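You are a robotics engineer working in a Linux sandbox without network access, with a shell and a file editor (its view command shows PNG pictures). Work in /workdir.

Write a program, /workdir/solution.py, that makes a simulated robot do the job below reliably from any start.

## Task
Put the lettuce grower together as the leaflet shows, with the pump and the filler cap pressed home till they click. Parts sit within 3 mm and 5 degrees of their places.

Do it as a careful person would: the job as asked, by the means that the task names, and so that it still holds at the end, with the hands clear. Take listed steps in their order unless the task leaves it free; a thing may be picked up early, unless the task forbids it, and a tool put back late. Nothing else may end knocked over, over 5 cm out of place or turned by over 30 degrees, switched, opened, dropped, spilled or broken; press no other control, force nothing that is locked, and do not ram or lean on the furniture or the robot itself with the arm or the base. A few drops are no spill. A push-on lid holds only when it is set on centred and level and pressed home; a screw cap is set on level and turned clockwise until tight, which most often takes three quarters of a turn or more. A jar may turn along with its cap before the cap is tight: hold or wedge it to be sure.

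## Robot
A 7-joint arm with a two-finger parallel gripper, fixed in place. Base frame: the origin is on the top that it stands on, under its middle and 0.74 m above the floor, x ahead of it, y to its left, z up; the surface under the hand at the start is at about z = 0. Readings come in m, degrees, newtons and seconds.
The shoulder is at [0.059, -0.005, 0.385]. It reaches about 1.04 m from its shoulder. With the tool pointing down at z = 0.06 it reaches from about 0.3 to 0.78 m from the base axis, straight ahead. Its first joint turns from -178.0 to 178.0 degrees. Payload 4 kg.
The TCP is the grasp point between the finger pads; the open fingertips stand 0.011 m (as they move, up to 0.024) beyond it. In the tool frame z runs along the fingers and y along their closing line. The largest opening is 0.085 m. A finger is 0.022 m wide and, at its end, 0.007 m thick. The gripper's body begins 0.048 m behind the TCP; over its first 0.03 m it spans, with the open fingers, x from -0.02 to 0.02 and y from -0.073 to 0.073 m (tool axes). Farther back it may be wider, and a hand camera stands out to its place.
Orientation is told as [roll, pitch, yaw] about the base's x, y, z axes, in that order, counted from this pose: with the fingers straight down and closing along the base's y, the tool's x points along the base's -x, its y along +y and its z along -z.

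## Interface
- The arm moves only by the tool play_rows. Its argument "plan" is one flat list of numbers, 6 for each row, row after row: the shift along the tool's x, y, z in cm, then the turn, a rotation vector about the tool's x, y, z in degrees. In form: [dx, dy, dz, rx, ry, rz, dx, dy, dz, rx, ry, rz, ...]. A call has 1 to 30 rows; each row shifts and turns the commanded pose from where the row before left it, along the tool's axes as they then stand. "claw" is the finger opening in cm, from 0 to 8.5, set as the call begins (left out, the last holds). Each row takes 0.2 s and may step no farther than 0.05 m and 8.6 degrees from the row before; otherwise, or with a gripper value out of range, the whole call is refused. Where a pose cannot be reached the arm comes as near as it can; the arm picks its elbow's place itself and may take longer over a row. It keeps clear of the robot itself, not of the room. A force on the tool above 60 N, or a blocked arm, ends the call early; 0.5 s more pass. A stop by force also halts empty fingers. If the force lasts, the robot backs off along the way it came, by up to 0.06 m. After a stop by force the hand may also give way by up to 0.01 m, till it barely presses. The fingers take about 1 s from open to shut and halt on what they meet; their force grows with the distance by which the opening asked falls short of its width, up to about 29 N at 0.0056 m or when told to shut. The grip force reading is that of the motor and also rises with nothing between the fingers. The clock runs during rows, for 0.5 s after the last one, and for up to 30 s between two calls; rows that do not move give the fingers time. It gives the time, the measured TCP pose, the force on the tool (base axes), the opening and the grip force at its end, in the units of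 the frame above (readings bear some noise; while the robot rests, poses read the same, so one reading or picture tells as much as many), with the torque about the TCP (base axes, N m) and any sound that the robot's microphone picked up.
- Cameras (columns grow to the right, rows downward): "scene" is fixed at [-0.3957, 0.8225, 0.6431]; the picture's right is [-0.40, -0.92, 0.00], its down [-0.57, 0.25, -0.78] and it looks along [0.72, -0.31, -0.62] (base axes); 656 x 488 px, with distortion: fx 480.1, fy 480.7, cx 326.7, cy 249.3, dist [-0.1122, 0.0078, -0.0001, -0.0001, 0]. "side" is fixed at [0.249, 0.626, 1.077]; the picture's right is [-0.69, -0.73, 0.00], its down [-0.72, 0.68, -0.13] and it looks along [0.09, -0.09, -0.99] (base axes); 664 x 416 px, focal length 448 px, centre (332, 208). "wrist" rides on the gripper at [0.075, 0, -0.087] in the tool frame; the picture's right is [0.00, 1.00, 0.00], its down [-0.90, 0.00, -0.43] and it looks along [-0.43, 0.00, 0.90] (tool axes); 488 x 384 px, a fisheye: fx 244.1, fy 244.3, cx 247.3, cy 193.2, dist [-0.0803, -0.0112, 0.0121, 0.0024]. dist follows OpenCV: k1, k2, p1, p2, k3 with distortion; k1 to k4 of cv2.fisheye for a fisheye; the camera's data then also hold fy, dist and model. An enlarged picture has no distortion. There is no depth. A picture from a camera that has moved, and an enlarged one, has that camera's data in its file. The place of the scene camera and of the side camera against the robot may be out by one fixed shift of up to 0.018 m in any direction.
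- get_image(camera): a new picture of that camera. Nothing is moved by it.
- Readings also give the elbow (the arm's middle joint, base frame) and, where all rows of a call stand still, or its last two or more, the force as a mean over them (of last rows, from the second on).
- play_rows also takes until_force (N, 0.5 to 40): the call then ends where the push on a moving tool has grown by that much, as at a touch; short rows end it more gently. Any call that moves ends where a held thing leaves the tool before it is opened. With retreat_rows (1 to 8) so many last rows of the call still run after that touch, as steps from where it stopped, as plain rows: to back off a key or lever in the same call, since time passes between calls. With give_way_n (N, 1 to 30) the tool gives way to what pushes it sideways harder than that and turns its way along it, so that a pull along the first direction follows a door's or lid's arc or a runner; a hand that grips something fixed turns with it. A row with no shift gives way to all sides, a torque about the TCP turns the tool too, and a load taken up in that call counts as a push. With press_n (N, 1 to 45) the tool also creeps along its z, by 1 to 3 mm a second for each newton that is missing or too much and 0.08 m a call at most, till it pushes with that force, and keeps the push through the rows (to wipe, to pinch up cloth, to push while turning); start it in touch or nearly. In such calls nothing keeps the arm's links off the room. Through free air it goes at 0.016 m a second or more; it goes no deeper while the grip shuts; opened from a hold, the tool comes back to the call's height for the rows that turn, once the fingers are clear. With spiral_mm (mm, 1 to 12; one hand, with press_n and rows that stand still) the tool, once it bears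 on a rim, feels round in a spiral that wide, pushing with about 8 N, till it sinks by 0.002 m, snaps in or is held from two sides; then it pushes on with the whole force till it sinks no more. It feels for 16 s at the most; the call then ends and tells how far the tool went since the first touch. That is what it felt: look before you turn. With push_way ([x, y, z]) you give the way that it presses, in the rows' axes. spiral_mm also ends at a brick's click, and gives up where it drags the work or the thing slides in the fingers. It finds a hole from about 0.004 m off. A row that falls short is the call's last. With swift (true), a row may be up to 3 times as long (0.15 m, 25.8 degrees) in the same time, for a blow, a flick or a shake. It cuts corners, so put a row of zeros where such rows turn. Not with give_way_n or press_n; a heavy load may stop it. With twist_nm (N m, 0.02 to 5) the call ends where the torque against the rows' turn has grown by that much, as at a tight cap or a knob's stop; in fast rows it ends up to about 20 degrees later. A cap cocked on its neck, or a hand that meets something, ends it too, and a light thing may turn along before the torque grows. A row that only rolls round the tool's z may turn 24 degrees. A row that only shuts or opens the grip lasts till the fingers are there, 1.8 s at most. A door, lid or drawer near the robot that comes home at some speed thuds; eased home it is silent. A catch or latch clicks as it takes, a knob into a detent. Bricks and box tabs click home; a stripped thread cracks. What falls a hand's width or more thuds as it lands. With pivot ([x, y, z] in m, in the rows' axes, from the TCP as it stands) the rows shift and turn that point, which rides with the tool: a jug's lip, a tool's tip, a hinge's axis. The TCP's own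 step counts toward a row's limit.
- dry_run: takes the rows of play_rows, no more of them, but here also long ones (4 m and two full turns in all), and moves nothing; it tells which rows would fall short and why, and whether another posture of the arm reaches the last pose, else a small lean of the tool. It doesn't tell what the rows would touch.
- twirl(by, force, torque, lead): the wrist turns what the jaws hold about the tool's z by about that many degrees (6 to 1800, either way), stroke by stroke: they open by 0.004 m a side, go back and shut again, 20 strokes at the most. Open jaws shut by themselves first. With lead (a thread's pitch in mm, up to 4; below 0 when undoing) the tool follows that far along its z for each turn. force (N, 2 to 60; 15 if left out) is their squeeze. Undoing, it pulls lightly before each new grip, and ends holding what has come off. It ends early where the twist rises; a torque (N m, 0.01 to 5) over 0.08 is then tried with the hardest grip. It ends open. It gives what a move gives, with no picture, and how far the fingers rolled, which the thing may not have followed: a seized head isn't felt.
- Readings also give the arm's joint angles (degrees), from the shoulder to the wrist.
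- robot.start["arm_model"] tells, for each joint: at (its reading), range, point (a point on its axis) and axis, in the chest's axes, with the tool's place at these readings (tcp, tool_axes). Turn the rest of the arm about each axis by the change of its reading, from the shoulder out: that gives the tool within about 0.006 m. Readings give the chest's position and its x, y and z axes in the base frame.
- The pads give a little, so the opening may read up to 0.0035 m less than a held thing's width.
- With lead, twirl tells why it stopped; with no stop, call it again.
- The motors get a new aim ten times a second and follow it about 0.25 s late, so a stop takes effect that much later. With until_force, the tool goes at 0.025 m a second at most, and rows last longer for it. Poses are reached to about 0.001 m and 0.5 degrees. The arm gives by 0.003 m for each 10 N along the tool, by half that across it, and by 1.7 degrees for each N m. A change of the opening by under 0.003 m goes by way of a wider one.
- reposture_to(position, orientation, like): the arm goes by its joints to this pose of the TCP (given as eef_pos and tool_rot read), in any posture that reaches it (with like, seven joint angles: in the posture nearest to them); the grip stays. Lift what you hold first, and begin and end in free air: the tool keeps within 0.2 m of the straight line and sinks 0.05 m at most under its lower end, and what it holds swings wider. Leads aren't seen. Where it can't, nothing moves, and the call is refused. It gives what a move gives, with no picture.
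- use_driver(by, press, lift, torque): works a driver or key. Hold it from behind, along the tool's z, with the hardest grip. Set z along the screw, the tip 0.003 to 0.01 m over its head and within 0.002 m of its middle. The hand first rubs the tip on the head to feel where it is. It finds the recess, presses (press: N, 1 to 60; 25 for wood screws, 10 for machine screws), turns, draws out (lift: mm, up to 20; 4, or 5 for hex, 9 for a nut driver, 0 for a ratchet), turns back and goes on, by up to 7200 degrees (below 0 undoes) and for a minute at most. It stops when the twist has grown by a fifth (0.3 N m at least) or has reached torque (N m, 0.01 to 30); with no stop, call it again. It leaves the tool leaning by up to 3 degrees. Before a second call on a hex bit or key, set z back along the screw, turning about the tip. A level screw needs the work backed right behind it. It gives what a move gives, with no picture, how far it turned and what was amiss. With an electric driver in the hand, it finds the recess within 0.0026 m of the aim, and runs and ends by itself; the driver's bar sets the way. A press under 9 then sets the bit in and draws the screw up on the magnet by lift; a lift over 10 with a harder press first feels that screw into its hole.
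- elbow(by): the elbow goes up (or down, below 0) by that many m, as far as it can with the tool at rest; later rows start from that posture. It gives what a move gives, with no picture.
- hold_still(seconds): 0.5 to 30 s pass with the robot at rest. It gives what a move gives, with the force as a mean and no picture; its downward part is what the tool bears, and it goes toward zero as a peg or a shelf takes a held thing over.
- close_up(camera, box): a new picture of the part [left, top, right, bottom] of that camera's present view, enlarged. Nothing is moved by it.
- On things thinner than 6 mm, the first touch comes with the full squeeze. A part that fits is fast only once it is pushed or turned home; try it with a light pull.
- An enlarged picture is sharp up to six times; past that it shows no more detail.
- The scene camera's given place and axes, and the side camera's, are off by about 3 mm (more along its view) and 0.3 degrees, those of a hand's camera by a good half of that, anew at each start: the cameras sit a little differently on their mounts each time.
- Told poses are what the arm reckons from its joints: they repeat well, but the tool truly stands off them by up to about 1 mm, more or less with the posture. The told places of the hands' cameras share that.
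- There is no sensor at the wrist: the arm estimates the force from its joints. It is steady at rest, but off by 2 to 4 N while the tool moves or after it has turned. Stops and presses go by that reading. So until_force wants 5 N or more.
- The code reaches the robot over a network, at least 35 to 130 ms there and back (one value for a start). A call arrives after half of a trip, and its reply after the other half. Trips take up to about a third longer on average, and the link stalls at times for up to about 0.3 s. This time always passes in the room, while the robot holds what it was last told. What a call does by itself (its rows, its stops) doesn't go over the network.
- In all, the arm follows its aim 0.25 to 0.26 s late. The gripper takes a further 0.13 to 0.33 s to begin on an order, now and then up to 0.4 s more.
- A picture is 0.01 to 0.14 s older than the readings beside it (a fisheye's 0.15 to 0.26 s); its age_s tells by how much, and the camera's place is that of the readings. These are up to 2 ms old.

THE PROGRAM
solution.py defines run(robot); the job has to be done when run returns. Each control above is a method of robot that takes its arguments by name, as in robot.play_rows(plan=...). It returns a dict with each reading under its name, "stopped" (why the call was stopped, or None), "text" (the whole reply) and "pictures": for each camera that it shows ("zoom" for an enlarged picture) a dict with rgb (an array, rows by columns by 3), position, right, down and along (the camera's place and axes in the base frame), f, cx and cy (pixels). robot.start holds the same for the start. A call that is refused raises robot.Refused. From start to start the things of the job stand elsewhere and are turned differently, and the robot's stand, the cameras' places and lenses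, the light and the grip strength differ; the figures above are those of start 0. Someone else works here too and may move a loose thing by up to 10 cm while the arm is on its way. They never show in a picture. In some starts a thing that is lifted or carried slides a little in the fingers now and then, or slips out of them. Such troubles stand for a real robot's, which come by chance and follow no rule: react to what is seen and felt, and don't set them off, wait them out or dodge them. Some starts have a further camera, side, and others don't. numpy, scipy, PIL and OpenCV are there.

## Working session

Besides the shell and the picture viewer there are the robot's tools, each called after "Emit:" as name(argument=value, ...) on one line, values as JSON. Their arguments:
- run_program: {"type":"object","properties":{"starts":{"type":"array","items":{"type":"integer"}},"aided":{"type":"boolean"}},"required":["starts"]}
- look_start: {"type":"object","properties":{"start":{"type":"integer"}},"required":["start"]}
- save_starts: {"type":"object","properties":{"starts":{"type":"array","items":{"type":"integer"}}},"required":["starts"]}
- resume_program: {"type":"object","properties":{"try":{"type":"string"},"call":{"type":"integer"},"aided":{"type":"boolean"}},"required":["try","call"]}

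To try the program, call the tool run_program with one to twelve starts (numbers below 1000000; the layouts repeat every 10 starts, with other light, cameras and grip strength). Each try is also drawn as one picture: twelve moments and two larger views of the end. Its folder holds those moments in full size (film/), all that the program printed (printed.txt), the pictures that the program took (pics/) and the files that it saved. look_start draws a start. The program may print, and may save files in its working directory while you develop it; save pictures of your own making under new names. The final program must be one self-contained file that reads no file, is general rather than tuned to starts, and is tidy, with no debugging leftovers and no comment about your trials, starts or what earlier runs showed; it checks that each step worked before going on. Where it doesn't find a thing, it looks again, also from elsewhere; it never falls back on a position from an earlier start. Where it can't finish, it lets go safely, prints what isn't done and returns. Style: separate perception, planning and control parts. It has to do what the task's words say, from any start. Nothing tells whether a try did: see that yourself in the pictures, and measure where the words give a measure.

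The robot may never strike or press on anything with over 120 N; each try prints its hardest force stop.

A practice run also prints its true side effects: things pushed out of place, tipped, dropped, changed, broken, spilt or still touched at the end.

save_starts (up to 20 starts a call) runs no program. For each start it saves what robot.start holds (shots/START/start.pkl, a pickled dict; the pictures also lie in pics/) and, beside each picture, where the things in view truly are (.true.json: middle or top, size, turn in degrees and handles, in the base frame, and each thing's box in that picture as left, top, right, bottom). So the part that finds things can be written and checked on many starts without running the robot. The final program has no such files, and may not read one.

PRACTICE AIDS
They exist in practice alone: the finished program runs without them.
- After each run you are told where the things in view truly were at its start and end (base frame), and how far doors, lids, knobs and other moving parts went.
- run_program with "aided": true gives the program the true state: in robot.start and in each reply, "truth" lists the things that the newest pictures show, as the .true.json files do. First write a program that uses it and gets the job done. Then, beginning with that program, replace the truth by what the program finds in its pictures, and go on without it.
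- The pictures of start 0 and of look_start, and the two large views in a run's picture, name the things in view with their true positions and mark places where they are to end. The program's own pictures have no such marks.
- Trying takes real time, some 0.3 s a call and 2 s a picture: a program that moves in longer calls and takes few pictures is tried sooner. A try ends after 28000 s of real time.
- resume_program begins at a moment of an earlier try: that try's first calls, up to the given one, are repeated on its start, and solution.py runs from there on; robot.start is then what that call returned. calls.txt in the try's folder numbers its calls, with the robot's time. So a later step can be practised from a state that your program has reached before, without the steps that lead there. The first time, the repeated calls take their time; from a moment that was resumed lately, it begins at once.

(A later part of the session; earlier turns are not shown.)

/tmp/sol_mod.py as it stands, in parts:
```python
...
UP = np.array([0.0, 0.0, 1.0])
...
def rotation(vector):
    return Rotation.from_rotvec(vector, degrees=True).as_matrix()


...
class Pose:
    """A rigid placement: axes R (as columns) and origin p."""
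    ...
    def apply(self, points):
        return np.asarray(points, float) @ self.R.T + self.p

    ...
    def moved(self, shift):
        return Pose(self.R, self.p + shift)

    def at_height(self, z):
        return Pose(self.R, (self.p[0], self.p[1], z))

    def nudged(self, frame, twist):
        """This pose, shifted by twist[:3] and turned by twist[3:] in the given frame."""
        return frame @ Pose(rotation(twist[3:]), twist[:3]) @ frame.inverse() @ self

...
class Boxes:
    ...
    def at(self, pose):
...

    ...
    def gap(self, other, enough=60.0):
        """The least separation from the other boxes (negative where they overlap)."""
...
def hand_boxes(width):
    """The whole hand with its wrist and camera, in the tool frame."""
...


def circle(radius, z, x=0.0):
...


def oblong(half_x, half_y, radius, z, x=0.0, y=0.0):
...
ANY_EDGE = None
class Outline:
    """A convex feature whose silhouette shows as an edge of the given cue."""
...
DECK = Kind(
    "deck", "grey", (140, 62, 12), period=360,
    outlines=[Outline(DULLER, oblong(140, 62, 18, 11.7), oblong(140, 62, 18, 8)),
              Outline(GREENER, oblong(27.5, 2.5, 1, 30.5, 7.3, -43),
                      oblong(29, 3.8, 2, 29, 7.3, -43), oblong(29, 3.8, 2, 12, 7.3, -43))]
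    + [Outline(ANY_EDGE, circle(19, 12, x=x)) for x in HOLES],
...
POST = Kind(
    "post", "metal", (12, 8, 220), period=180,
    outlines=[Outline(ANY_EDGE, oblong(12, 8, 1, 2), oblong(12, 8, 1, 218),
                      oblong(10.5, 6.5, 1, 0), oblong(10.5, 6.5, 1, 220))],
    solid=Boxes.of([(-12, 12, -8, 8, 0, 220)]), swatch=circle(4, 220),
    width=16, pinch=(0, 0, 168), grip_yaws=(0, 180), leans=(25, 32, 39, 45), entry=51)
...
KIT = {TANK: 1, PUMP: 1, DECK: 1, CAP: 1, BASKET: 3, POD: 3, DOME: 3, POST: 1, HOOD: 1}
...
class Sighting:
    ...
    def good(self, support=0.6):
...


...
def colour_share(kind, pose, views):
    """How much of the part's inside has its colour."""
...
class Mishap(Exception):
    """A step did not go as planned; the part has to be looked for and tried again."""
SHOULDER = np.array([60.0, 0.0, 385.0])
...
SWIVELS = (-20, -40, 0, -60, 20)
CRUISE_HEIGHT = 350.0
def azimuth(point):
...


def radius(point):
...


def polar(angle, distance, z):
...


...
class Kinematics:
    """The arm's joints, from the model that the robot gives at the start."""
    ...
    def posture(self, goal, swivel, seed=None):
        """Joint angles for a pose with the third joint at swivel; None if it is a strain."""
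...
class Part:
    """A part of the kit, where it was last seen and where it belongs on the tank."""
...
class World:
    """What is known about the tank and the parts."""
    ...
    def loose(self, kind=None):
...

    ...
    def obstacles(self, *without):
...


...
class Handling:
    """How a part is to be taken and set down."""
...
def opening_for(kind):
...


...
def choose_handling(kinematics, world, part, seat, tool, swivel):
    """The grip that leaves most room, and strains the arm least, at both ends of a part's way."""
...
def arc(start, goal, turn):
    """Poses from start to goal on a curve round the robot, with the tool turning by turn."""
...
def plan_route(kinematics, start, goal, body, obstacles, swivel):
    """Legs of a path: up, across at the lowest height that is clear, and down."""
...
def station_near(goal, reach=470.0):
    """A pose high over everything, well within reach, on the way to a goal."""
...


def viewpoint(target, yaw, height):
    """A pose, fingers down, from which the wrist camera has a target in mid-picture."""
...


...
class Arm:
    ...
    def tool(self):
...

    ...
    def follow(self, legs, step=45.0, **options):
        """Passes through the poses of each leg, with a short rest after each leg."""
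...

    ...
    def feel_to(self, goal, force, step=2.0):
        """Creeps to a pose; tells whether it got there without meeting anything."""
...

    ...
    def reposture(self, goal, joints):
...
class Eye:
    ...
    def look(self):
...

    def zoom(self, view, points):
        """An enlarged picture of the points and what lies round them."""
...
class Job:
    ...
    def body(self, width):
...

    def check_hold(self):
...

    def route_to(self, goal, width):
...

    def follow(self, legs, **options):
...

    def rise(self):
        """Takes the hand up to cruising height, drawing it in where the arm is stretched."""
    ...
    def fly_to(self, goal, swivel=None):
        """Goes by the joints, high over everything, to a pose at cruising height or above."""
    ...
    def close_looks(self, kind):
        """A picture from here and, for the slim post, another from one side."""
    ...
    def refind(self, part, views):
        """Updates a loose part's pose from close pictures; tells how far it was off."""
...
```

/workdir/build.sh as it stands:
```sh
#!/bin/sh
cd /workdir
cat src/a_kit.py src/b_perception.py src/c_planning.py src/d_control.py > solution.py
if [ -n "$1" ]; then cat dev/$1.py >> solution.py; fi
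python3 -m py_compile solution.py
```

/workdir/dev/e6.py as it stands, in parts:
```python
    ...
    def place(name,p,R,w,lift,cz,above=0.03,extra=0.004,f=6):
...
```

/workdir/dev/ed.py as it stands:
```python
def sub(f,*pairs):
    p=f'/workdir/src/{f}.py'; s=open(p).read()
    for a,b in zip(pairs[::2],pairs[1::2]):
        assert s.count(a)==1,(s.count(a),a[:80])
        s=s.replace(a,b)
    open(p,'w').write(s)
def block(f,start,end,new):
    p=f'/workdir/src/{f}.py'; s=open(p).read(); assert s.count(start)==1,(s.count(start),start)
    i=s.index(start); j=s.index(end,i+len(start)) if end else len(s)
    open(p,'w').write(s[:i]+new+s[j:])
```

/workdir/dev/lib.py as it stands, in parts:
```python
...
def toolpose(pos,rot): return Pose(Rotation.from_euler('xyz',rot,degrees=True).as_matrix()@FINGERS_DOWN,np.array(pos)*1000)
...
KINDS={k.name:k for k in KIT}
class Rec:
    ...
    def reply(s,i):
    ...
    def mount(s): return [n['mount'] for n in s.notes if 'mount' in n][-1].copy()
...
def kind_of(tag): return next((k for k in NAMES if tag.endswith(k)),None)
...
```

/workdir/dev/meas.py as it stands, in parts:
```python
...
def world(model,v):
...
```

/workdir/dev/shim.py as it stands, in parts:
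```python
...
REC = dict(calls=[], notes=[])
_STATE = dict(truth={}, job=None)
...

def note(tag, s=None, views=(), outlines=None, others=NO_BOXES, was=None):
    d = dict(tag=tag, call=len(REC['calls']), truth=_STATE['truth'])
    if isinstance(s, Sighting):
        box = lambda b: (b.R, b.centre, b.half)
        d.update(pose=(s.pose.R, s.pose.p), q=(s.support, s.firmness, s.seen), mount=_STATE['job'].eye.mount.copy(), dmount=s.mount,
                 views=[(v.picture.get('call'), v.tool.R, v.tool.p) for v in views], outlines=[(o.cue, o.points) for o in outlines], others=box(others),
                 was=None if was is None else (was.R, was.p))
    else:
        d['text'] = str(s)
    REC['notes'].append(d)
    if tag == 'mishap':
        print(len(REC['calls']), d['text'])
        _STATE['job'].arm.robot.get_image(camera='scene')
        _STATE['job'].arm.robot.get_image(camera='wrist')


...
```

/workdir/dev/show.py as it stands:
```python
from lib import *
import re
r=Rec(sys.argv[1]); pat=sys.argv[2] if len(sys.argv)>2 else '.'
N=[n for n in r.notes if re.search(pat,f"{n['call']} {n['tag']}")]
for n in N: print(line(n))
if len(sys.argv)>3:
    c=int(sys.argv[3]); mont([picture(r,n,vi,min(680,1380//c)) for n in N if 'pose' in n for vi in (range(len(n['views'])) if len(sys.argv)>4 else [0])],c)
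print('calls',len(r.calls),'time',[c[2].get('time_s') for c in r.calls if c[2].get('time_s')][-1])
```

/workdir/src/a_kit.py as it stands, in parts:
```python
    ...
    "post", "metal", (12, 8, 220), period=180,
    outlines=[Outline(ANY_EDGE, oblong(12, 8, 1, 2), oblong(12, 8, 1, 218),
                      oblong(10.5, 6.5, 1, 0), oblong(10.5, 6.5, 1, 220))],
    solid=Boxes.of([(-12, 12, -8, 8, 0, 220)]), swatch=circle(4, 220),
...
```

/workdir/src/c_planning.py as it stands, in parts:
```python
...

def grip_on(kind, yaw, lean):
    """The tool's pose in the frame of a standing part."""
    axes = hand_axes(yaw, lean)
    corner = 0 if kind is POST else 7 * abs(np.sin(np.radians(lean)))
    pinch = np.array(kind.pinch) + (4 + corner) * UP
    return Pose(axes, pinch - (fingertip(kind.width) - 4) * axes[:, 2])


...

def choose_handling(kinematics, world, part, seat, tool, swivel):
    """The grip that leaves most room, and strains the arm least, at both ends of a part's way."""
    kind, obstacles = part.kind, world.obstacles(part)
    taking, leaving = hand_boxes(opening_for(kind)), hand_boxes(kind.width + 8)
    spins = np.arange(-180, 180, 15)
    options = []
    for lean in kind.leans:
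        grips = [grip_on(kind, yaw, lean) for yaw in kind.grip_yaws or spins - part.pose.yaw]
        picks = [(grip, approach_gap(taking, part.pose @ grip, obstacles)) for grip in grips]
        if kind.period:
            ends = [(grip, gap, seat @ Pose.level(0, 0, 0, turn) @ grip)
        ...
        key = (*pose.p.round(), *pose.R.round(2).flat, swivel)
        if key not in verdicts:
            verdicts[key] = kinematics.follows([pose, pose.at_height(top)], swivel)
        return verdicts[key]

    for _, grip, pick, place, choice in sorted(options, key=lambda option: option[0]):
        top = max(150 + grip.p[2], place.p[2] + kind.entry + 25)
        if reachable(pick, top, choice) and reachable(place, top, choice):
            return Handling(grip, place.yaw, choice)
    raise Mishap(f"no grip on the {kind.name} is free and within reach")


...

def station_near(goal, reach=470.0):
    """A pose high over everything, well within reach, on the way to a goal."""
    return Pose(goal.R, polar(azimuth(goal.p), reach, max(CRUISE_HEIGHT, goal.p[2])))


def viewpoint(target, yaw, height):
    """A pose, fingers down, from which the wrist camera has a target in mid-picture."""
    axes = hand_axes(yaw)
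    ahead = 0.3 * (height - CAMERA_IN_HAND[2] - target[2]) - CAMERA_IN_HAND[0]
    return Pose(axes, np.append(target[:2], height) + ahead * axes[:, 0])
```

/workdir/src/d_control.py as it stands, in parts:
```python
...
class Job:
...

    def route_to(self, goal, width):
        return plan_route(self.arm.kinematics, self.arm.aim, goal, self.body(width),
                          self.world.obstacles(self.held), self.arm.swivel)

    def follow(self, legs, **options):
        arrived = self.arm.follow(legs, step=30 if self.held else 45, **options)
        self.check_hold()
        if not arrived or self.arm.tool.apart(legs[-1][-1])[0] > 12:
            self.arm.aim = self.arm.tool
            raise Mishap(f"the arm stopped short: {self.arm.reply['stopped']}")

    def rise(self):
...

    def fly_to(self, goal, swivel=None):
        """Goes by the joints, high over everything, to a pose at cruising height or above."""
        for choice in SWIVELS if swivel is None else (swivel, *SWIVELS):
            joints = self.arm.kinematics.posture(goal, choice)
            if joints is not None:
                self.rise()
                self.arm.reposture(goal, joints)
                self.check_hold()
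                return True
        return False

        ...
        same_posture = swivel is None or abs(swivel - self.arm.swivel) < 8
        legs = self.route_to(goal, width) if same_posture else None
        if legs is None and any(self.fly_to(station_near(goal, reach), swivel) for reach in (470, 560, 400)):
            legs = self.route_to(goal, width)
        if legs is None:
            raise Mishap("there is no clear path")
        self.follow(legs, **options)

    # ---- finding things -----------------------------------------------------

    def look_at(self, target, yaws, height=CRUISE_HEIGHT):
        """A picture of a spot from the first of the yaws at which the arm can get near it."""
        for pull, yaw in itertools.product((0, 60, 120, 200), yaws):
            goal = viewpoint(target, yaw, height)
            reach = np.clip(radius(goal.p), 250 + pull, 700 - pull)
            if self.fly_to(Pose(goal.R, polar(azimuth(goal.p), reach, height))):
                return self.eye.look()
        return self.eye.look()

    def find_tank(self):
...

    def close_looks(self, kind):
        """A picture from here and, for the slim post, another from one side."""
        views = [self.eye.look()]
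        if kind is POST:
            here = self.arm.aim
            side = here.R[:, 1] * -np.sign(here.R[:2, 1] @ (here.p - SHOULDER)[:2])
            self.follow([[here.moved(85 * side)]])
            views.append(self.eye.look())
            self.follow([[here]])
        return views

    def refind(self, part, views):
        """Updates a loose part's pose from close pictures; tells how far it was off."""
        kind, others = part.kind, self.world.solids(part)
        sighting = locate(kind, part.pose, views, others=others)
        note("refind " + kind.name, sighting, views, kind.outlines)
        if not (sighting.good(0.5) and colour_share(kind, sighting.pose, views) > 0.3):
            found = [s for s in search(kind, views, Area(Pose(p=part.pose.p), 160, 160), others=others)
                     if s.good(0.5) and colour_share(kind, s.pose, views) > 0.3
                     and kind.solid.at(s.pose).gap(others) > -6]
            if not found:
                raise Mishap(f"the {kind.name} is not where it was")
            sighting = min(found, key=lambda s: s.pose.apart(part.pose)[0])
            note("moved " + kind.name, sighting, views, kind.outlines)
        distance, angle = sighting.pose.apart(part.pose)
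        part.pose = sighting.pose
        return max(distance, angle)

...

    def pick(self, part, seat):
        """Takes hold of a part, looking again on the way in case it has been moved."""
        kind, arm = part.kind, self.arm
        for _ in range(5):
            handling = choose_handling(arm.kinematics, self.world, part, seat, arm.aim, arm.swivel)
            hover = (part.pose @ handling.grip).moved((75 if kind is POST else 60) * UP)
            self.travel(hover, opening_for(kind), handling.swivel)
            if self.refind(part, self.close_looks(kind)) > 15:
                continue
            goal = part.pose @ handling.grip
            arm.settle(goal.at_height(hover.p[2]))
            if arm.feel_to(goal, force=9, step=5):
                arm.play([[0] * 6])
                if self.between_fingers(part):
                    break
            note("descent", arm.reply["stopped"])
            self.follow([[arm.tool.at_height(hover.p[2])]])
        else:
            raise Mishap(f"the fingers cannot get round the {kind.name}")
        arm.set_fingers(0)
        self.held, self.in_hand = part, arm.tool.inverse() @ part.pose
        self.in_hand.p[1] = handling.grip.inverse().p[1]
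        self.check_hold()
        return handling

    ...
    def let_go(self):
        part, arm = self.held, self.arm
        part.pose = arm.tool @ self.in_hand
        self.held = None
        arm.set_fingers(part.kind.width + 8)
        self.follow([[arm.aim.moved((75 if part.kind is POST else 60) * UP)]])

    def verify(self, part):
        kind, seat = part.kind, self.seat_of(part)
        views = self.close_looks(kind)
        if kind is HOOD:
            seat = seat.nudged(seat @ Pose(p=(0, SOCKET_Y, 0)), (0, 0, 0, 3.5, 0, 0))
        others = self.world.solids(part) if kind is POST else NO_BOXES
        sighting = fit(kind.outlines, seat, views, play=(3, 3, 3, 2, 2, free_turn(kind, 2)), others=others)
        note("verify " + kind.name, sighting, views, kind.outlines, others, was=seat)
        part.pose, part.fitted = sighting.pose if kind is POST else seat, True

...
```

```bash
cd /workdir/dev; python3 show.py 016_start21 '^(1\d|2\d|3\d|4\d) '; python3 show.py 016_start22 '^(1[3-9]\d) (refind|moved|mishap|survey b|event|descent)' 3;  python3 - <<'E'
from lib import *
r=Rec('016_start21')
for i in range(34,41):
    n,kw,rep=r.calls[i]
    print(i,n,rep.get('eef_pos'),rep.get('tool_rot'),rep.get('joint angles'))
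E
```

```text
  13 survey deck       s0.75 f0.69 v0.84 err [-0.6 -0.2 -0. ] y0.5 tilt 0.0/0
  13 survey hood       s0.70 f0.52 v0.83 err [-0.8  0.6  0.3] y-1.4 tilt 0.0/0
  13 survey filler cap s0.84 f0.82 v1.00 err [-0.7  0.1  0. ] y0.0 tilt 0.0/0
  13 survey pump       s0.88 f0.81 v1.00 err [-1.2  0.1  0. ] y0.0 tilt 0.0/0
  13 survey basket     s0.85 f0.90 v0.84 err [ 0.8 -0.5 -0.5] y0.0 tilt 0.0/0
  13 survey basket     s0.78 f0.82 v0.84 err [ 0.3 -0.3 -0.5] y0.0 tilt 0.0/0
  13 survey basket     s0.76 f0.73 v0.83 err [ 0.3 -0.4 -0.5] y0.0 tilt 0.0/0
  13 survey pod        s0.87 f0.95 v1.00 err [0.8 0.3 0. ] y0.0 tilt 0.0/0
  13 survey pod        s0.84 f0.88 v0.98 err [1.2 0.5 0. ] y0.0 tilt 0.0/0
  13 survey pod        s0.80 f0.87 v1.00 err [0.3 0.1 0. ] y0.0 tilt 0.0/0
  13 survey dome       s0.72 f0.69 v1.00 err [-0.1  0.8  0. ] y0.0 tilt 0.0/0
  13 survey dome       s0.65 f0.61 v1.00 err [-0.3  0.4  0. ] y0.0 tilt 0.0/0
  13 survey dome       s0.60 f0.57 v1.00 err [0.6 2.  0. ] y0.0 tilt 0.0/0
  13 survey post       s0.70 f0.56 v0.76 err [0.1 1.2 0. ] y-2.5 tilt 0.0/0
  21 calibrate         s0.92 f0.81 v0.99 at [371.9 257.8  12. ] y-179.9 m [-1.06  0.02  3.49 -0.    0.   -0.  ]
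  23 refind pump       s0.99 f0.98 v1.00 err [-0.3 -0.1  0. ] y0.0 tilt 0.0/0
  29 refind pump       s0.89 f0.89 v1.00 err [-0.6 -0.3  0. ] y0.0 tilt 0.0/0
  32 rough pump        s0.57 f0.29 v0.81 err [-2.5 -0.7  1.6] y0.0 tilt 2.8/0 d [-2.8 -0.6  2. ]
  33 firm pump         s0.65 f0.67 v0.82 err [-0.8 -0.4 -0.3] y0.0 tilt 0.5/0 d [-0.  -0.3  0. ]
  33 held pump         s0.61 f0.25 v0.82 err [-1.7 -0.5  1.4] y0.0 tilt 1.7/0 d [-1.5 -0.4  1.7]
  33 base tank         s0.79 f0.46 v0.42 err [-0.1 -0.   0. ] y0.4 tilt 0.0/0
  37 event: play_rows heard=snap stopped=stopped in row 16: the force on the tool changed by as much as was asked; the commanded pose now lies on the row's line, w=0.04 at=[0.2741, 0.2579, 0.0621]
  37 insert: proud 0.2 F [1.5, 1.2, -1.3] click True
  40 verify pump       s0.69 f0.23 v1.00 err [-0.3 -0.5 -1. ] y0.0 tilt 0.3/0 d [-0.2  0.1 -1. ]
  40 mishap: there is no clear path
calls 85 time 136.8
 136 refind basket     s0.71 f0.61 v1.00 err [ 0.1 -0.1 -0.5] y0.0 tilt 0.0/0
 142 refind basket     s0.45 f0.39 v1.00 err [-0.3 -0.5 -0.5] y0.0 tilt 0.0/0
 142 mishap: the basket is not where it was
 157 survey basket     s0.83 f0.76 v0.85 err [ 0.   0.3 -0.5] y0.0 tilt 0.0/0
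 159 refind basket     s0.75 f0.63 v1.00 err [ 0.1 -0.6 -0.5] y0.0 tilt 0.0/0
 165 refind basket     s0.45 f0.40 v1.00 err [ 0.1 -0.5 -0.5] y0.0 tilt 0.0/0
 165 mishap: the basket is not where it was
 180 survey basket     s0.74 f0.64 v0.85 err [ 0.   0.7 -0.5] y0.0 tilt 0.0/0
 182 refind basket     s0.71 f0.63 v1.00 err [ 0.2 -0.2 -0.5] y0.0 tilt 0.0/0
 187 refind basket     s0.50 f0.48 v1.00 err [-0.1 -0.1 -0.5] y0.0 tilt 0.0/0
calls 329 time 531.6
34 play_rows [0.2738, 0.2583, 0.0871] [-0.2, 0.2, -0.1] [34.3, 43.3, -21.8, 127.2, 51.9, 18.8, 79.0]
35 play_rows [0.2746, 0.2569, 0.0867] [-0.2, 0.2, 0.4] [34.0, 43.3, -21.8, 127.3, 52.2, 18.8, 79.4]
36 play_rows [0.2741, 0.2579, 0.0621] [-0.3, 0.2, 0.4] [38.8, 46.4, -15.6, 127.3, 56.2, 13.6, 75.2]
37 play_rows [0.2741, 0.2579, 0.0621] [-0.3, 0.2, 0.4] [38.8, 46.4, -15.6, 127.3, 56.2, 13.6, 75.2]
38 play_rows [0.2738, 0.2577, 0.1219] [-0.3, 0.2, 0.4] [28.3, 39.3, -30.2, 126.5, 46.6, 26.0, 84.2]
39 get_image None None None
40 get_image None None None
```

View /workdir/v.png

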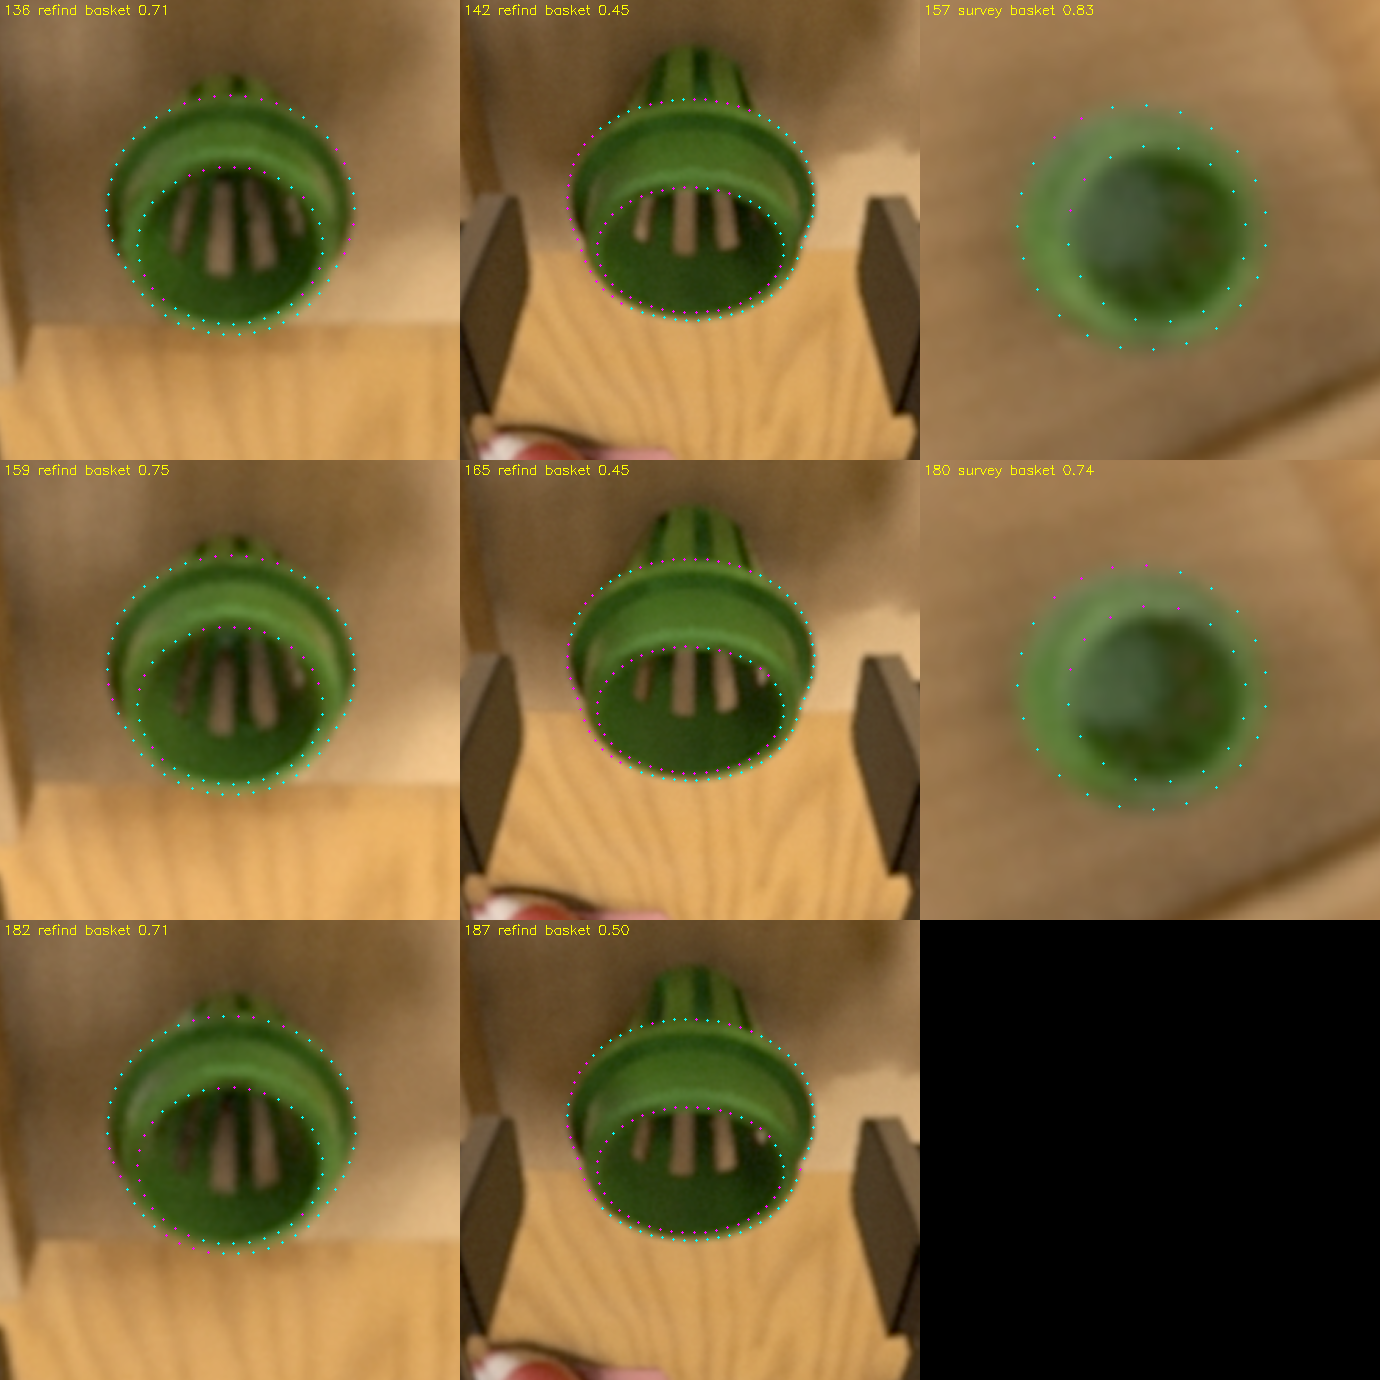

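```bash
cd /workdir/dev; cat > t2.py <<'E'
from lib import *
r=Rec('016_start21')
w=World(); w.tank=Pose(*[n for n in r.notes if n['tag']=='calibrate'][0]['pose'])
w.parts=[Part(KINDS[kind_of(n['tag'])],Pose(*n['pose'])) for n in r.notes if n['call']==13 and 'pose' in n]
K=Kinematics(r.d['start']); rep=r.calls[38][2]; tool=toolpose(rep['eef_pos'],rep['tool_rot']); sw=rep['joint angles'][2]
part=w.loose(DECK)[0]; seat=w.tank@Pose(p=(0,0,70))
h=choose_handling(K,w,part,seat,tool,sw); print(h.swivel,h.place_yaw,(part.pose@h.grip).yaw,(part.pose@h.grip).p)
hover=(part.pose@h.grip).moved(60*UP)
for W in (opening_for(DECK),48,85):
    print(W,plan_route(K,tool,hover,hand_boxes(W),w.obstacles(),sw) is not None, hand_boxes(W).at(hover).gap(w.obstacles(),30))
for z in range(110,400,24):
    poses=arc(tool.at_height(max(z,tool.p[2])),hover.at_height(z),90)
    print(z,min(hand_boxes(48).at(p).gap(w.obstacles(),30) for p in poses).round(),[K.posture(p,sw) is not None for p in poses[::3]+poses[-1:]])
E
python3 t2.py
```

```text
-60 0.09909428960098209 90.5105180777452 [ 94.5 290.4  49.5]
32 True 30
48 True 30
85 True 30
110 9.0 [True, True, True, True, True]
134 25.0 [True, True, True, True, True]Traceback (most recent call last):
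  File "/workdir/dev/t2.py", line 13, in <module>
    print(z,min(hand_boxes(48).at(p).gap(w.obstacles(),30) for p in poses).round(),[K.posture(p,sw) is not None for p in poses[::3]+poses[-1:]])
            ^^^^^^^^^^^^^^^^^^^^^^^^^^^^^^^^^^^^^^^^^^^^^^^^^^^^^^^^^^^^^^^^^^^^
AttributeError: 'int' object has no attribute 'round'
```

```bash
cd /workdir/dev
cat > e.py <<'E'
from ed import *
sub('a_kit','''    outlines=[Outline(ANY_EDGE, oblong(12, 8, 1, 2), oblong(12, 8, 1, 218),
                      oblong(10.5, 6.5, 1, 0), oblong(10.5, 6.5, 1, 220))],''',
'''    outlines=[Outline(ANY_EDGE, oblong(11.9, 7.9, 1.8, 0), oblong(11.9, 7.9, 1.8, 220))],''')
block('c_planning','def choose_handling(','    kind, obstacles','''def handlings(kinematics, world, part, seat, tool, swivel):
    """Grips that are free and within reach at both ends of a part's way, the roomiest first."""
''')
sub('c_planning','''            return Handling(grip, place.yaw, choice)
    raise Mishap(f"no grip on the {kind.name} is free and within reach")
''','''            yield Handling(grip, place.yaw, choice)
''')
block('c_planning','def station_near','def viewpoint','''def station_near(goal, reach, turn=0):
    """A pose high over everything, at a given reach, on the way to or from a goal."""
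    return Pose(rotation(turn * UP) @ goal.R,
                polar(azimuth(goal.p), reach, max(CRUISE_HEIGHT, goal.p[2])))


@dataclass
class Trip:
    """The legs of a path and, if the posture has to change first, where and to what."""
    legs: list
    station: Pose = None
    joints: np.ndarray = None


def plan_trip(kinematics, start, swivel, goal, swivels, body, obstacles):
    """A clear way to a goal with the elbow at one of the swivels; None if there is none."""
    if abs(swivel - swivels[0]) < 8:
        legs = plan_route(kinematics, start, goal, body, obstacles, swivel)
        if legs:
            return Trip(legs)
    reaches = (np.clip(radius(goal.p), 300, 560), 470, 400)
    for choice, turn, reach in itertools.product(swivels, (0, -40, 40), reaches):
        station = station_near(goal, reach, turn)
        joints = kinematics.posture(station, choice)
        legs = joints is not None and plan_route(kinematics, station, goal, body, obstacles, choice)
        if legs:
            return Trip(legs, station, joints)
    return None


''')
block('d_control','    def route_to(','    def follow(self, legs, **options):\n        arrived','')
block('d_control','    def fly_to(','    # ---- finding things','''    def fly_to(self, goal, joints):
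        """Goes by the joints, high over everything, to a pose at cruising height or above."""
        self.rise()
        self.arm.reposture(goal, joints)
        self.check_hold()

    def trip_to(self, goal, width=0, swivels=None):
        arm = self.arm
        return plan_trip(arm.kinematics, arm.aim, arm.swivel, goal, swivels or (arm.swivel, *SWIVELS),
                         self.body(max(arm.width, width)), self.world.obstacles(self.held))

    def take(self, trip, **options):
        if trip is None:
            raise Mishap("there is no clear path")
        if trip.station:
            self.fly_to(trip.station, trip.joints)
        self.follow(trip.legs, **options)

    def travel(self, goal):
        self.take(self.trip_to(goal))

''')
sub('d_control','''        for pull, yaw in itertools.product((0, 60, 120, 200), yaws):
            goal = viewpoint(target, yaw, height)
            reach = np.clip(radius(goal.p), 250 + pull, 700 - pull)
            if self.fly_to(Pose(goal.R, polar(azimuth(goal.p), reach, height))):
                return self.eye.look()
        return self.eye.look()
''','''        for pull, yaw, swivel in itertools.product((0, 60, 120, 200), yaws, SWIVELS):
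            goal = viewpoint(target, yaw, height)
            goal = station_near(goal, np.clip(radius(goal.p), 250 + pull, 700 - pull))
            joints = self.arm.kinematics.posture(goal, swivel)
            if joints is not None:
                self.fly_to(goal, joints)
                break
        return self.eye.look()
''')
block('d_control','    def close_looks(','    def refind(','''    def close_looks(self, part):
        """A picture from here; for the slim post also one from the side and two of its top."""
        views = [self.eye.look()]
        if part.kind is POST:
            here, top = self.arm.aim, part.pose.apply(circle(18, POST.size[2]))
            side = here.R[:, 1] * -np.sign(here.R[:2, 1] @ (here.p - SHOULDER)[:2])
            views.append(self.eye.zoom(views[0], top))
            self.follow([[here.moved(85 * side)]])
            views.append(self.eye.look())
            views.append(self.eye.zoom(views[2], top))
            self.follow([[here]])
        return views

''')
sub('d_control','if not (sighting.good(0.5) and colour_share(kind, sighting.pose, views) > 0.3):','if not (sighting.good(0.38) and colour_share(kind, sighting.pose, views) > 0.3):',
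'views = self.close_looks(kind)\n','views = self.close_looks(part)\n')
block('d_control','    def pick(','            goal = part.pose @ handling.grip','''    def go_over(self, part, seat):
        """Chooses how to take a part and brings the open fingers over it."""
        arm, opening = self.arm, opening_for(part.kind)
        options = handlings(arm.kinematics, self.world, part, seat, arm.aim, arm.swivel)
        for handling in itertools.islice(options, 12):
            hover = (part.pose @ handling.grip).moved(hover_height(part.kind) * UP)
            trip = self.trip_to(hover, opening, (handling.swivel,))
            if trip:
                self.take(trip, claw=opening / 10)
                return handling, hover
        raise Mishap(f"no grip on the {part.kind.name} is free and within reach")

    def draw_out(self):
        """Eases the post up out of its holder, turning the hand a little where it binds."""
        arm, start = self.arm, self.arm.aim
        for turn in (0, 0, 2, -2, 4, -4, 6, -6):
            turned = start.nudged(self.held.pose, (0, 0, 0, 0, 0, turn))
            arm.follow([[turned.at_height(arm.tool.p[2])]], step=2)
            arm.feel_to(turned.moved((POST.entry + 5) * UP), force=7, step=4)
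            note("draw", f"{turn} {arm.tool.p[2] - start.p[2]:.1f} {arm.reply['contact_force']}")
            if arm.tool.p[2] > start.p[2] + POST.entry - 3:
                return
        raise Mishap("the post sticks in its holder")

    def pick(self, part, seat):
        """Takes hold of a part, looking again on the way in case it has been moved."""
        kind, arm = part.kind, self.arm
        for _ in range(5):
            handling, hover = self.go_over(part, seat)
            if self.refind(part, self.close_looks(part)) > 15:
                continue
''')
sub('d_control','''        self.check_hold()
        return handling
''','''        self.check_hold()
        if kind is POST:
            self.draw_out()
        return handling
''','arm.aim.moved((75 if part.kind is POST else 60) * UP)','arm.aim.moved(hover_height(part.kind) * UP)')
sub('c_planning','def grip_on(','''def hover_height(kind):
    return 75 if kind is POST else 60


def grip_on(''')
E
python3 e.py
python3 - <<'E'
s=open('/workdir/dev/shim.py').read()
s=s.replace("    REC['notes'].append(d)\n","    d['snap'] = _snapshot(_STATE['job'])\n    REC['notes'].append(d)\n",1)
s=s.replace("def note(","""def _snapshot(job):
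    P = lambda p: p and (p.R.copy(), p.p.copy())
    return dict(tank=P(job.world.tank), parts=[(p.kind.name, P(p.pose), P(p.seat), p.fitted, p is job.held) for p in job.world.parts],
                in_hand=P(job.in_hand), aim=P(job.arm.aim), mount=job.eye.mount.copy())


def _restore(job, snap):
    P = lambda p: p and Pose(*p)
    kinds = {k.name: k for k in KIT}
    job.world.tank = P(snap['tank']); job.world.parts = [Part(kinds[n], P(a), P(b), f) for n, a, b, f, h in snap['parts']]
    job.held = next((p for p, s in zip(job.world.parts, snap['parts']) if s[4]), None)
    job.in_hand = P(snap['in_hand']); job.arm.aim = P(snap['aim']); job.eye.mount[:] = snap['mount']


def note(""",1)
open('/workdir/dev/shim.py','w').write(s)
E
cd ..; ./build.sh shim; sed -i 's/h=choose_handling(K,w,part,seat,tool,sw)/h=next(handlings(K,w,part,seat,tool,sw))/' dev/plan_test.py; cd dev; python3 plan_test.py | tail -3
```

```text
dome       yaw   -0->  -0 lean   0 sw -40 gaps 8 8 z 185 (173, 3) [ 39.  70. 129.] [ 97.  48. 113.] 0.3
post       yaw   -0->  -0 lean  25 sw -40 gaps 8 8 z 274 (337, 3) [ 45.  63. 120.] [138.  34.  59.] 0.1
hood       yaw   -0-> -90 lean   0 sw -60 gaps 8 8 z 279 (294, 5) [131.  56. -10.] [110.  57.  19.] 0.1
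```

Emit:
run_program(starts=[20,21,24], aided=true)

```text
start 20: the program ran to its end; ended at 466 s after 303 calls; force stops 0; side effects: none; picture: runs/019_start20/film.png
truly, at the start (base frame, m): grow deck middle [0.088, 0.448, 0.027], turned -90.0 degrees; net basket middle [0.522, 0.353, 0.04], turned -180.0 degrees; seed pod middle [0.517, 0.443, 0.043], turned -180.0 degrees; clear dome middle [0.402, 0.553, 0.031], turned -180.0 degrees; net basket middle [0.602, 0.353, 0.04], turned -180.0 degrees; seed pod middle [0.597, 0.443, 0.043], turned -180.0 degrees; clear dome middle [0.487, 0.553, 0.031], turned -180.0 degrees; net basket middle [0.682, 0.353, 0.04], turned -180.0 degrees; seed pod middle [0.677, 0.443, 0.043], turned -180.0 degrees; clear dome middle [0.572, 0.553, 0.031], turned -180.0 degrees; lamp post middle [0.687, 0.553, 0.122], turned -180.0 degrees; lamp hood middle [-0.061, 0.453, 0.024], turned -90.0 degrees; water pump middle [0.217, 0.548, 0.036], turned -180.0 degrees; filler cap middle [0.297, 0.548, 0.02], turned -180.0 degrees; grower tank middle [0.322, 0.395, 0.051], turned -180.0 degrees; grower leaflet middle [0.372, 0.114, 0.133], turned -169.0 degrees
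truly, at the end (base frame, m): grow deck middle [0.322, 0.409, 0.097], turned 180.0 degrees; net basket middle [0.281, 0.409, 0.082], turned 180.0 degrees; seed pod middle [0.281, 0.409, 0.089], turned -180.0 degrees; clear dome middle [0.281, 0.409, 0.116], turned 180.0 degrees; net basket middle [0.35, 0.408, 0.082], turned 180.0 degrees; seed pod middle [0.35, 0.41, 0.089], turned 180.0 degrees; clear dome middle [0.351, 0.409, 0.116], turned 180.0 degrees; net basket middle [0.421, 0.409, 0.082], turned 180.0 degrees; seed pod middle [0.42, 0.409, 0.089], turned -179.0 degrees; clear dome middle [0.422, 0.409, 0.116], turned 165.0 degrees; lamp post middle [0.321, 0.335, 0.142], turned 180.0 degrees; lamp hood middle [0.321, 0.38, 0.242], turned 180.0 degrees; water pump middle [0.224, 0.409, 0.044], turned 180.0 degrees; filler cap middle [0.217, 0.409, 0.102], turned -179.0 degrees; grower tank middle [0.322, 0.395, 0.051], turned 180.0 degrees; grower board middle [0.312, 0.453, 0.019], turned -180.0 degrees

start 21: the program ran to its end; ended at 235 s after 145 calls; force stops 0; side effects: none; picture: runs/019_start21/film.png
truly, at the start (base frame, m): grow deck middle [0.138, 0.298, 0.027], turned -90.0 degrees; net basket middle [0.572, 0.203, 0.04], turned -180.0 degrees; seed pod middle [0.567, 0.293, 0.043], turned -180.0 degrees; clear dome middle [0.452, 0.403, 0.031], turned -180.0 degrees; net basket middle [0.652, 0.203, 0.04], turned -180.0 degrees; seed pod middle [0.647, 0.293, 0.043], turned -180.0 degrees; clear dome middle [0.537, 0.403, 0.031], turned -180.0 degrees; net basket middle [0.732, 0.203, 0.04], turned -180.0 degrees; seed pod middle [0.727, 0.293, 0.043], turned -180.0 degrees; clear dome middle [0.622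, 0.403, 0.031], turned -180.0 degrees; lamp post middle [0.737, 0.403, 0.122], turned -180.0 degrees; lamp hood middle [-0.012, 0.303, 0.024], turned -90.0 degrees; water pump middle [0.267, 0.398, 0.036], turned -180.0 degrees; filler cap middle [0.347, 0.398, 0.02], turned -180.0 degrees; grower tank middle [0.372, 0.245, 0.051], turned -180.0 degrees; grower board middle [0.362, 0.303, 0.019], turned -180.0 degrees
truly, at the end (base frame, m): grow deck middle [0.457, 0.37, 0.057], turned -179.0 degrees; net basket middle [0.575, 0.173, 0.04], turned 180.0 degrees; seed pod middle [0.571, 0.263, 0.043], turned 180.0 degrees; clear dome middle [0.456, 0.373, 0.031], turned 180.0 degrees; net basket middle [0.655, 0.173, 0.04], turned 180.0 degrees; seed pod middle [0.651, 0.263, 0.043], turned 180.0 degrees; clear dome middle [0.541, 0.373, 0.031], turned 180.0 degrees; net basket middle [0.735, 0.172, 0.04], turned 180.0 degrees; seed pod middle [0.743, 0.224, 0.024], turned -169.0 degrees; clear dome middle [0.626, 0.373, 0.031], turned 180.0 degrees; lamp post middle [0.741, 0.372, 0.122], turned 180.0 degrees; lamp hood middle [-0.008, 0.271, 0.024], turned -90.0 degrees; water pump middle [0.265, 0.187, 0.044], turned -167.0 degrees; filler cap middle [0.352, 0.368, 0.062], turned -179.0 degrees
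87 the tank is not where it was
108 the filler cap is not where it was
127 no grip on the filler cap is free and within reach
Not done: the filler cap could not be fitted
142 the filler cap could not be fitted

start 24: the program ran to its end; ended at 146 s after 87 calls; force stops 0; side effects: lg deck is still touched; picture: runs/019_start24/film.png
truly, at the start (base frame, m): grow deck middle [0.138, 0.298, 0.027], turned -90.0 degrees; net basket middle [0.572, 0.203, 0.04], turned -180.0 degrees; seed pod middle [0.567, 0.293, 0.043], turned -180.0 degrees; clear dome middle [0.452, 0.403, 0.031], turned -180.0 degrees; net basket middle [0.652, 0.203, 0.04], turned -180.0 degrees; seed pod middle [0.647, 0.293, 0.043], turned -180.0 degrees; clear dome middle [0.537, 0.403, 0.031], turned -180.0 degrees; net basket middle [0.732, 0.203, 0.04], turned -180.0 degrees; seed pod middle [0.727, 0.293, 0.043], turned -180.0 degrees; clear dome middle [0.622, 0.403, 0.031], turned -180.0 degrees; lamp post middle [0.737, 0.403, 0.122], turned -180.0 degrees; lamp hood middle [-0.011, 0.303, 0.024], turned -90.0 degrees; water pump middle [0.267, 0.398, 0.036], turned -180.0 degrees; filler cap middle [0.347, 0.398, 0.02], turned -180.0 degrees; grower leaflet middle [0.444, -0.053, 0.133], turned -174.0 degrees; grower tank middle [0.372, 0.245, 0.051], turned -180.0 degrees
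truly, at the end (base frame, m): grow deck middle [0.372, 0.257, 0.119], turned 180.0 degrees; net basket middle [0.572, 0.202, 0.04], turned -180.0 degrees; seed pod middle [0.567, 0.292, 0.043], turned -180.0 degrees; clear dome middle [0.452, 0.402, 0.031], turned -180.0 degrees; net basket middle [0.652, 0.202, 0.04], turned -180.0 degrees; seed pod middle [0.647, 0.292, 0.043], turned -180.0 degrees; clear dome middle [0.537, 0.402, 0.031], turned -180.0 degrees; net basket middle [0.732, 0.202, 0.04], turned -180.0 degrees; seed pod middle [0.727, 0.292, 0.043], turned -180.0 degrees; clear dome middle [0.622, 0.402, 0.031], turned -180.0 degrees; lamp post middle [0.737, 0.402, 0.122], turned -180.0 degrees; lamp hood middle [-0.012, 0.302, 0.024], turned -90.0 degrees; water pump middle [0.267, 0.222, 0.044], turned -172.0 degrees; filler cap middle [0.347, 0.397, 0.02], turned -180.0 degrees; grower tank middle [0.366, 0.226, 0.051], turned -171.0 degrees; grower board middle [0.362, 0.302, 0.019], turned -180.0 degrees
82 the deck does not go into its place
Not done: there is no clear path
84 there is no clear path
```

```bash
cd /workdir/dev; cat > calls.py <<'E'
from lib import *
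r=Rec(sys.argv[1])
for i in range(int(sys.argv[2]),min(len(r.calls),int(sys.argv[3]))):
    n,kw,rep=r.calls[i]
    if 'eef_pos' in rep:
        p=np.array(kw.get('plan',[])).reshape(-1,6)
        print(i,n[:4],len(p),{k:v for k,v in kw.items() if k not in('plan','position','orientation','like')} or '',np.array(rep['eef_pos'])*1000,rep['tool_rot'],'F',rep['contact_force'],'w%.1f'%(1000*rep['width']),np.array(rep['joint angles']).round().astype(int) if len(sys.argv)>4 else '',rep.get('heard') or '',(rep['stopped'] or '')[:45])
    else: print(i,n)
E
python3 calls.py 019_start24 36 70 j; python3 show.py 019_start24 '^[4-8]\d '
```

```text
36 play 16 {'until_force': 13} [274.4 257.8  62. ] [0.1, 0.3, -0.5] F [-1.9, 0.9, 0.3] w40.0 [ 39  46 -15 128  55  13  76] snap stopped in row 16: the force on the tool chan
37 play 1 {'claw': 4.8} [274.4 257.8  62. ] [0.1, 0.3, -0.5] F [-1.4, 0.2, -1.2] w48.0 [ 39  46 -15 128  55  13  76]  
38 play 4  [274.5 257.7 122.2] [0.1, 0.3, -0.5] F [-1.5, -0.1, -1.5] w48.0 [ 28  39 -30 127  46  25  85]  
39 get_image
40 play 10  [274.2 258.3 350.4] [0.1, 0.3, -0.5] F [-0.4, -0.2, -0.7] w48.0 [  2  15 -59 108  14  65 114]  
41 repo 0  [ 94.3 298.3 350. ] [-0.1, 0.1, 49.8] F [-1.0, -4.2, -0.4] w48.0 [ 45   5 -40 114   4  63 142]  
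42 play 1  [ 94.3 298.1 349.9] [-0.1, 0.1, 49.7] F [-0.6, -4.3, -0.4] w48.0 [ 45   5 -40 114   4  63 142]  
43 play 13 {'claw': 3.2} [ 93.  291.6 109.4] [0.2, 0.2, 89.3] F [0.1, -3.6, 1.7] w32.0 [ 69  37 -19 135  48  15 137]  
44 get_image
45 play 3  [ 95.9 293.  109.7] [0.1, -0.4, 89.8] F [0.6, -3.6, 1.3] w32.0 [ 69  37 -18 135  50  14 138]  
46 play 3  [ 95.6 291.6 109.5] [-0.2, 0.0, 89.9] F [0.9, -4.6, 0.8] w32.0 [ 70  37 -18 135  49  15 137]  
47 play 3  [ 94.4 292.  109.6] [-0.2, 0.0, 89.9] F [1.1, -4.7, 0.7] w32.0 [ 70  37 -18 135  49  15 137]  
48 play 13 {'until_force': 9} [ 95.1 291.9  49.8] [-0.2, 0.0, 89.9] F [-1.5, -0.2, 0.7] w32.0 [ 87  47   5 136  56  -4 131]  
49 play 1  [ 94.9 292.1  49.9] [-0.2, 0.0, 89.9] F [-1.3, 0.2, 0.6] w32.0 [ 87  47   5 136  56  -4 131]  
50 get_image
51 play 1 {'claw': 0.0} [ 94.8 292.1  49.9] [-0.2, 0.0, 89.8] F [-1.0, 1.1, -0.1] w8.0 [ 87  47   5 136  56  -4 131]  
52 play 13  [ 98.6 327.3 350.3] [-0.1, 0.1, 89.9] F [-0.6, 2.8, -2.6] w8.0 [ 30  17 -66 109  17  65 168]  
53 repo 0  [366.5 426.4 349.7] [-0.1, -0.2, -0.1] F [-3.3, 4.4, -1.5] w8.0 [ 57  32   5  74  -2  75 128]  
54 play 1  [366.2 426.4 349.8] [-0.1, -0.2, -0.1] F [-3.2, 4.0, -1.6] w8.0 [ 57  32   5  74  -2  75 128]  
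55 play 11  [365.9 426.8 163.7] [-0.4, 0.4, -0.1] F [-2.8, 3.6, -3.6] w8.0 [ 56  45   3  88  -3  48 128]  
56 get_image
57 play 7  [364.5 300.6 144. ] [-0.3, 0.2, -0.5] F [-2.5, 3.7, -2.8] w8.4 [ 46  38   3 109  -3  33 138]  
58 get_image
59 play 4  [365.6 298.9 152.7] [-0.8, -8.4, -1.5] F [-1.9, 4.8, -0.6] w8.0 [ 57  35  11 115   2  26 128]  
60 play 3  [365.6 297.8 151.8] [-0.3, -8.9, -1.4] F [-1.7, 4.0, -1.5] w8.0 [ 57  35  11 116   2  24 128]  
61 play 3  [365.7 298.9 150.9] [-0.4, -8.7, -1.4] F [-1.4, 3.9, -0.7] w8.0 [ 57  35  11 115   2  25 128]  
62 play 16 {'until_force': 7} [365.8 298.3 137.3] [-0.4, -8.8, -1.5] F [-1.9, 0.8, 4.5] w8.0 [ 56  37  10 116   2  22 128]  stopped in row 10: the force on the tool chan
63 play 3  [365.7 298.5 151.5] [-0.7, -9.3, -1.4] F [0.0, 0.3, -0.4] w8.0 [ 58  35  11 116   3  24 127]  
64 get_image
65 play 3  [365.8 299.3 151.6] [-1.0, -8.7, -0.4] F [0.3, 0.0, -1.4] w8.0 [ 57  35  10 115   3  25 128]  
66 play 3  [366.1 300.3 151.1] [-1.4, -8.6, -0.3] F [0.0, 0.3, -0.4] w8.0 [ 57  35  10 114   3  26 128]  
67 play 3  [366.  299.4 152.3] [-1.4, -8.6, -0.3] F [0.1, 0.2, -0.2] w8.0 [ 57  35  10 115   3  26 128]  
68 play 16 {'until_force': 7} [366.5 299.9 137.2] [-1.2, -8.8, -0.5] F [0.8, -0.3, -0.6] w8.0 [ 57  37  10 115   4  23 127]  stopped in row 11: the force on the tool chan
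69 play 3  [365.2 298.9 151.7] [-1.2, -8.9, -0.4] F [0.2, -0.7, -2.3] w8.0 [ 57  35  10 115   4  25 127]  
  40 verify pump       s0.69 f0.23 v1.00 err [ 0.4  0.7 -0.9] y0.0 tilt 0.9/0 d [-0.4 -0.1 -0.9]
  45 refind deck       s0.87 f0.65 v0.79 err [ 0.2  0.9 -0. ] y-0.2 tilt 0.0/0
  51 refind deck       s0.85 f0.58 v0.54 err [ 0.1  0.5 -0. ] y-0.2 tilt 0.0/0
  57 base tank         s0.63 f0.54 v0.36 err [-0.2 -0.8 -0. ] y-0.4 tilt 0.0/0
  59 rough deck        s0.60 f0.33 v0.52 err [-1.1  0.3  5. ] y1.3 tilt 9.2/7 d [-6.   2.  -8.9]
  59 firm deck         s0.34 f0.18 v0.51 err [ 2.4 -0.6 14.1] y0.3 tilt 0.2/7 d [-0.2  1.  -0. ]
  59 held deck         s0.59 f0.27 v0.51 err [-1.5  0.6  5.5] y1.5 tilt 9.0/7 d [-6.3  2.3 -8.5]
  63 insert: proud 9.7 F [-1.9, 0.8, 4.5] click False
  65 rough deck        s0.78 f0.63 v0.50 err [-0.7  1.   0.6] y-0.6 tilt 0.7/0 d [-0.8 -1.2 -1.5]
  65 firm deck         s0.69 f0.58 v0.49 err [-0.5  1.1  1.6] y-0.4 tilt 0.8/0 d [-0.7 -0.8 -0.5]
  65 held deck         s0.78 f0.59 v0.50 err [-0.6  0.9  0.5] y-0.7 tilt 0.7/0 d [-0.8 -1.3 -1.6]
  69 insert: proud 9.7 F [0.8, -0.3, -0.6] click False
  71 rough deck        s0.80 f0.60 v0.49 err [-0.7  0.7  0.1] y0.3 tilt 0.3/0 d [-0.1 -0.7 -1.1]
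  71 firm deck         s0.75 f0.67 v0.49 err [-0.7  0.6  0.7] y0.3 tilt 0.6/0 d [-0.2 -0.6 -0.4]
  71 held deck         s0.79 f0.59 v0.49 err [-0.6  0.7 -0. ] y0.2 tilt 0.3/0 d [-0.  -0.8 -1.2]
  75 insert: proud 9.6 F [0.6, 0.8, -0.4] click False
  77 rough deck        s0.80 f0.68 v0.49 err [0.1 0.8 0.2] y-0.2 tilt 0.4/0 d [-0.1  0.3 -0.9]
  77 firm deck         s0.78 f0.73 v0.49 err [0.2 0.7 0.8] y-0.2 tilt 0.5/0 d [ 0.   0.3 -0.2]
  77 held deck         s0.80 f0.64 v0.49 err [0.2 0.8 0.1] y-0.2 tilt 0.5/0 d [ 0.   0.3 -1. ]
  81 insert: proud 9.6 F [0.5, -0.8, 2.7] click False
  82 mishap: the deck does not go into its place
  84 mishap: there is no clear path
calls 86 time 142.8
```

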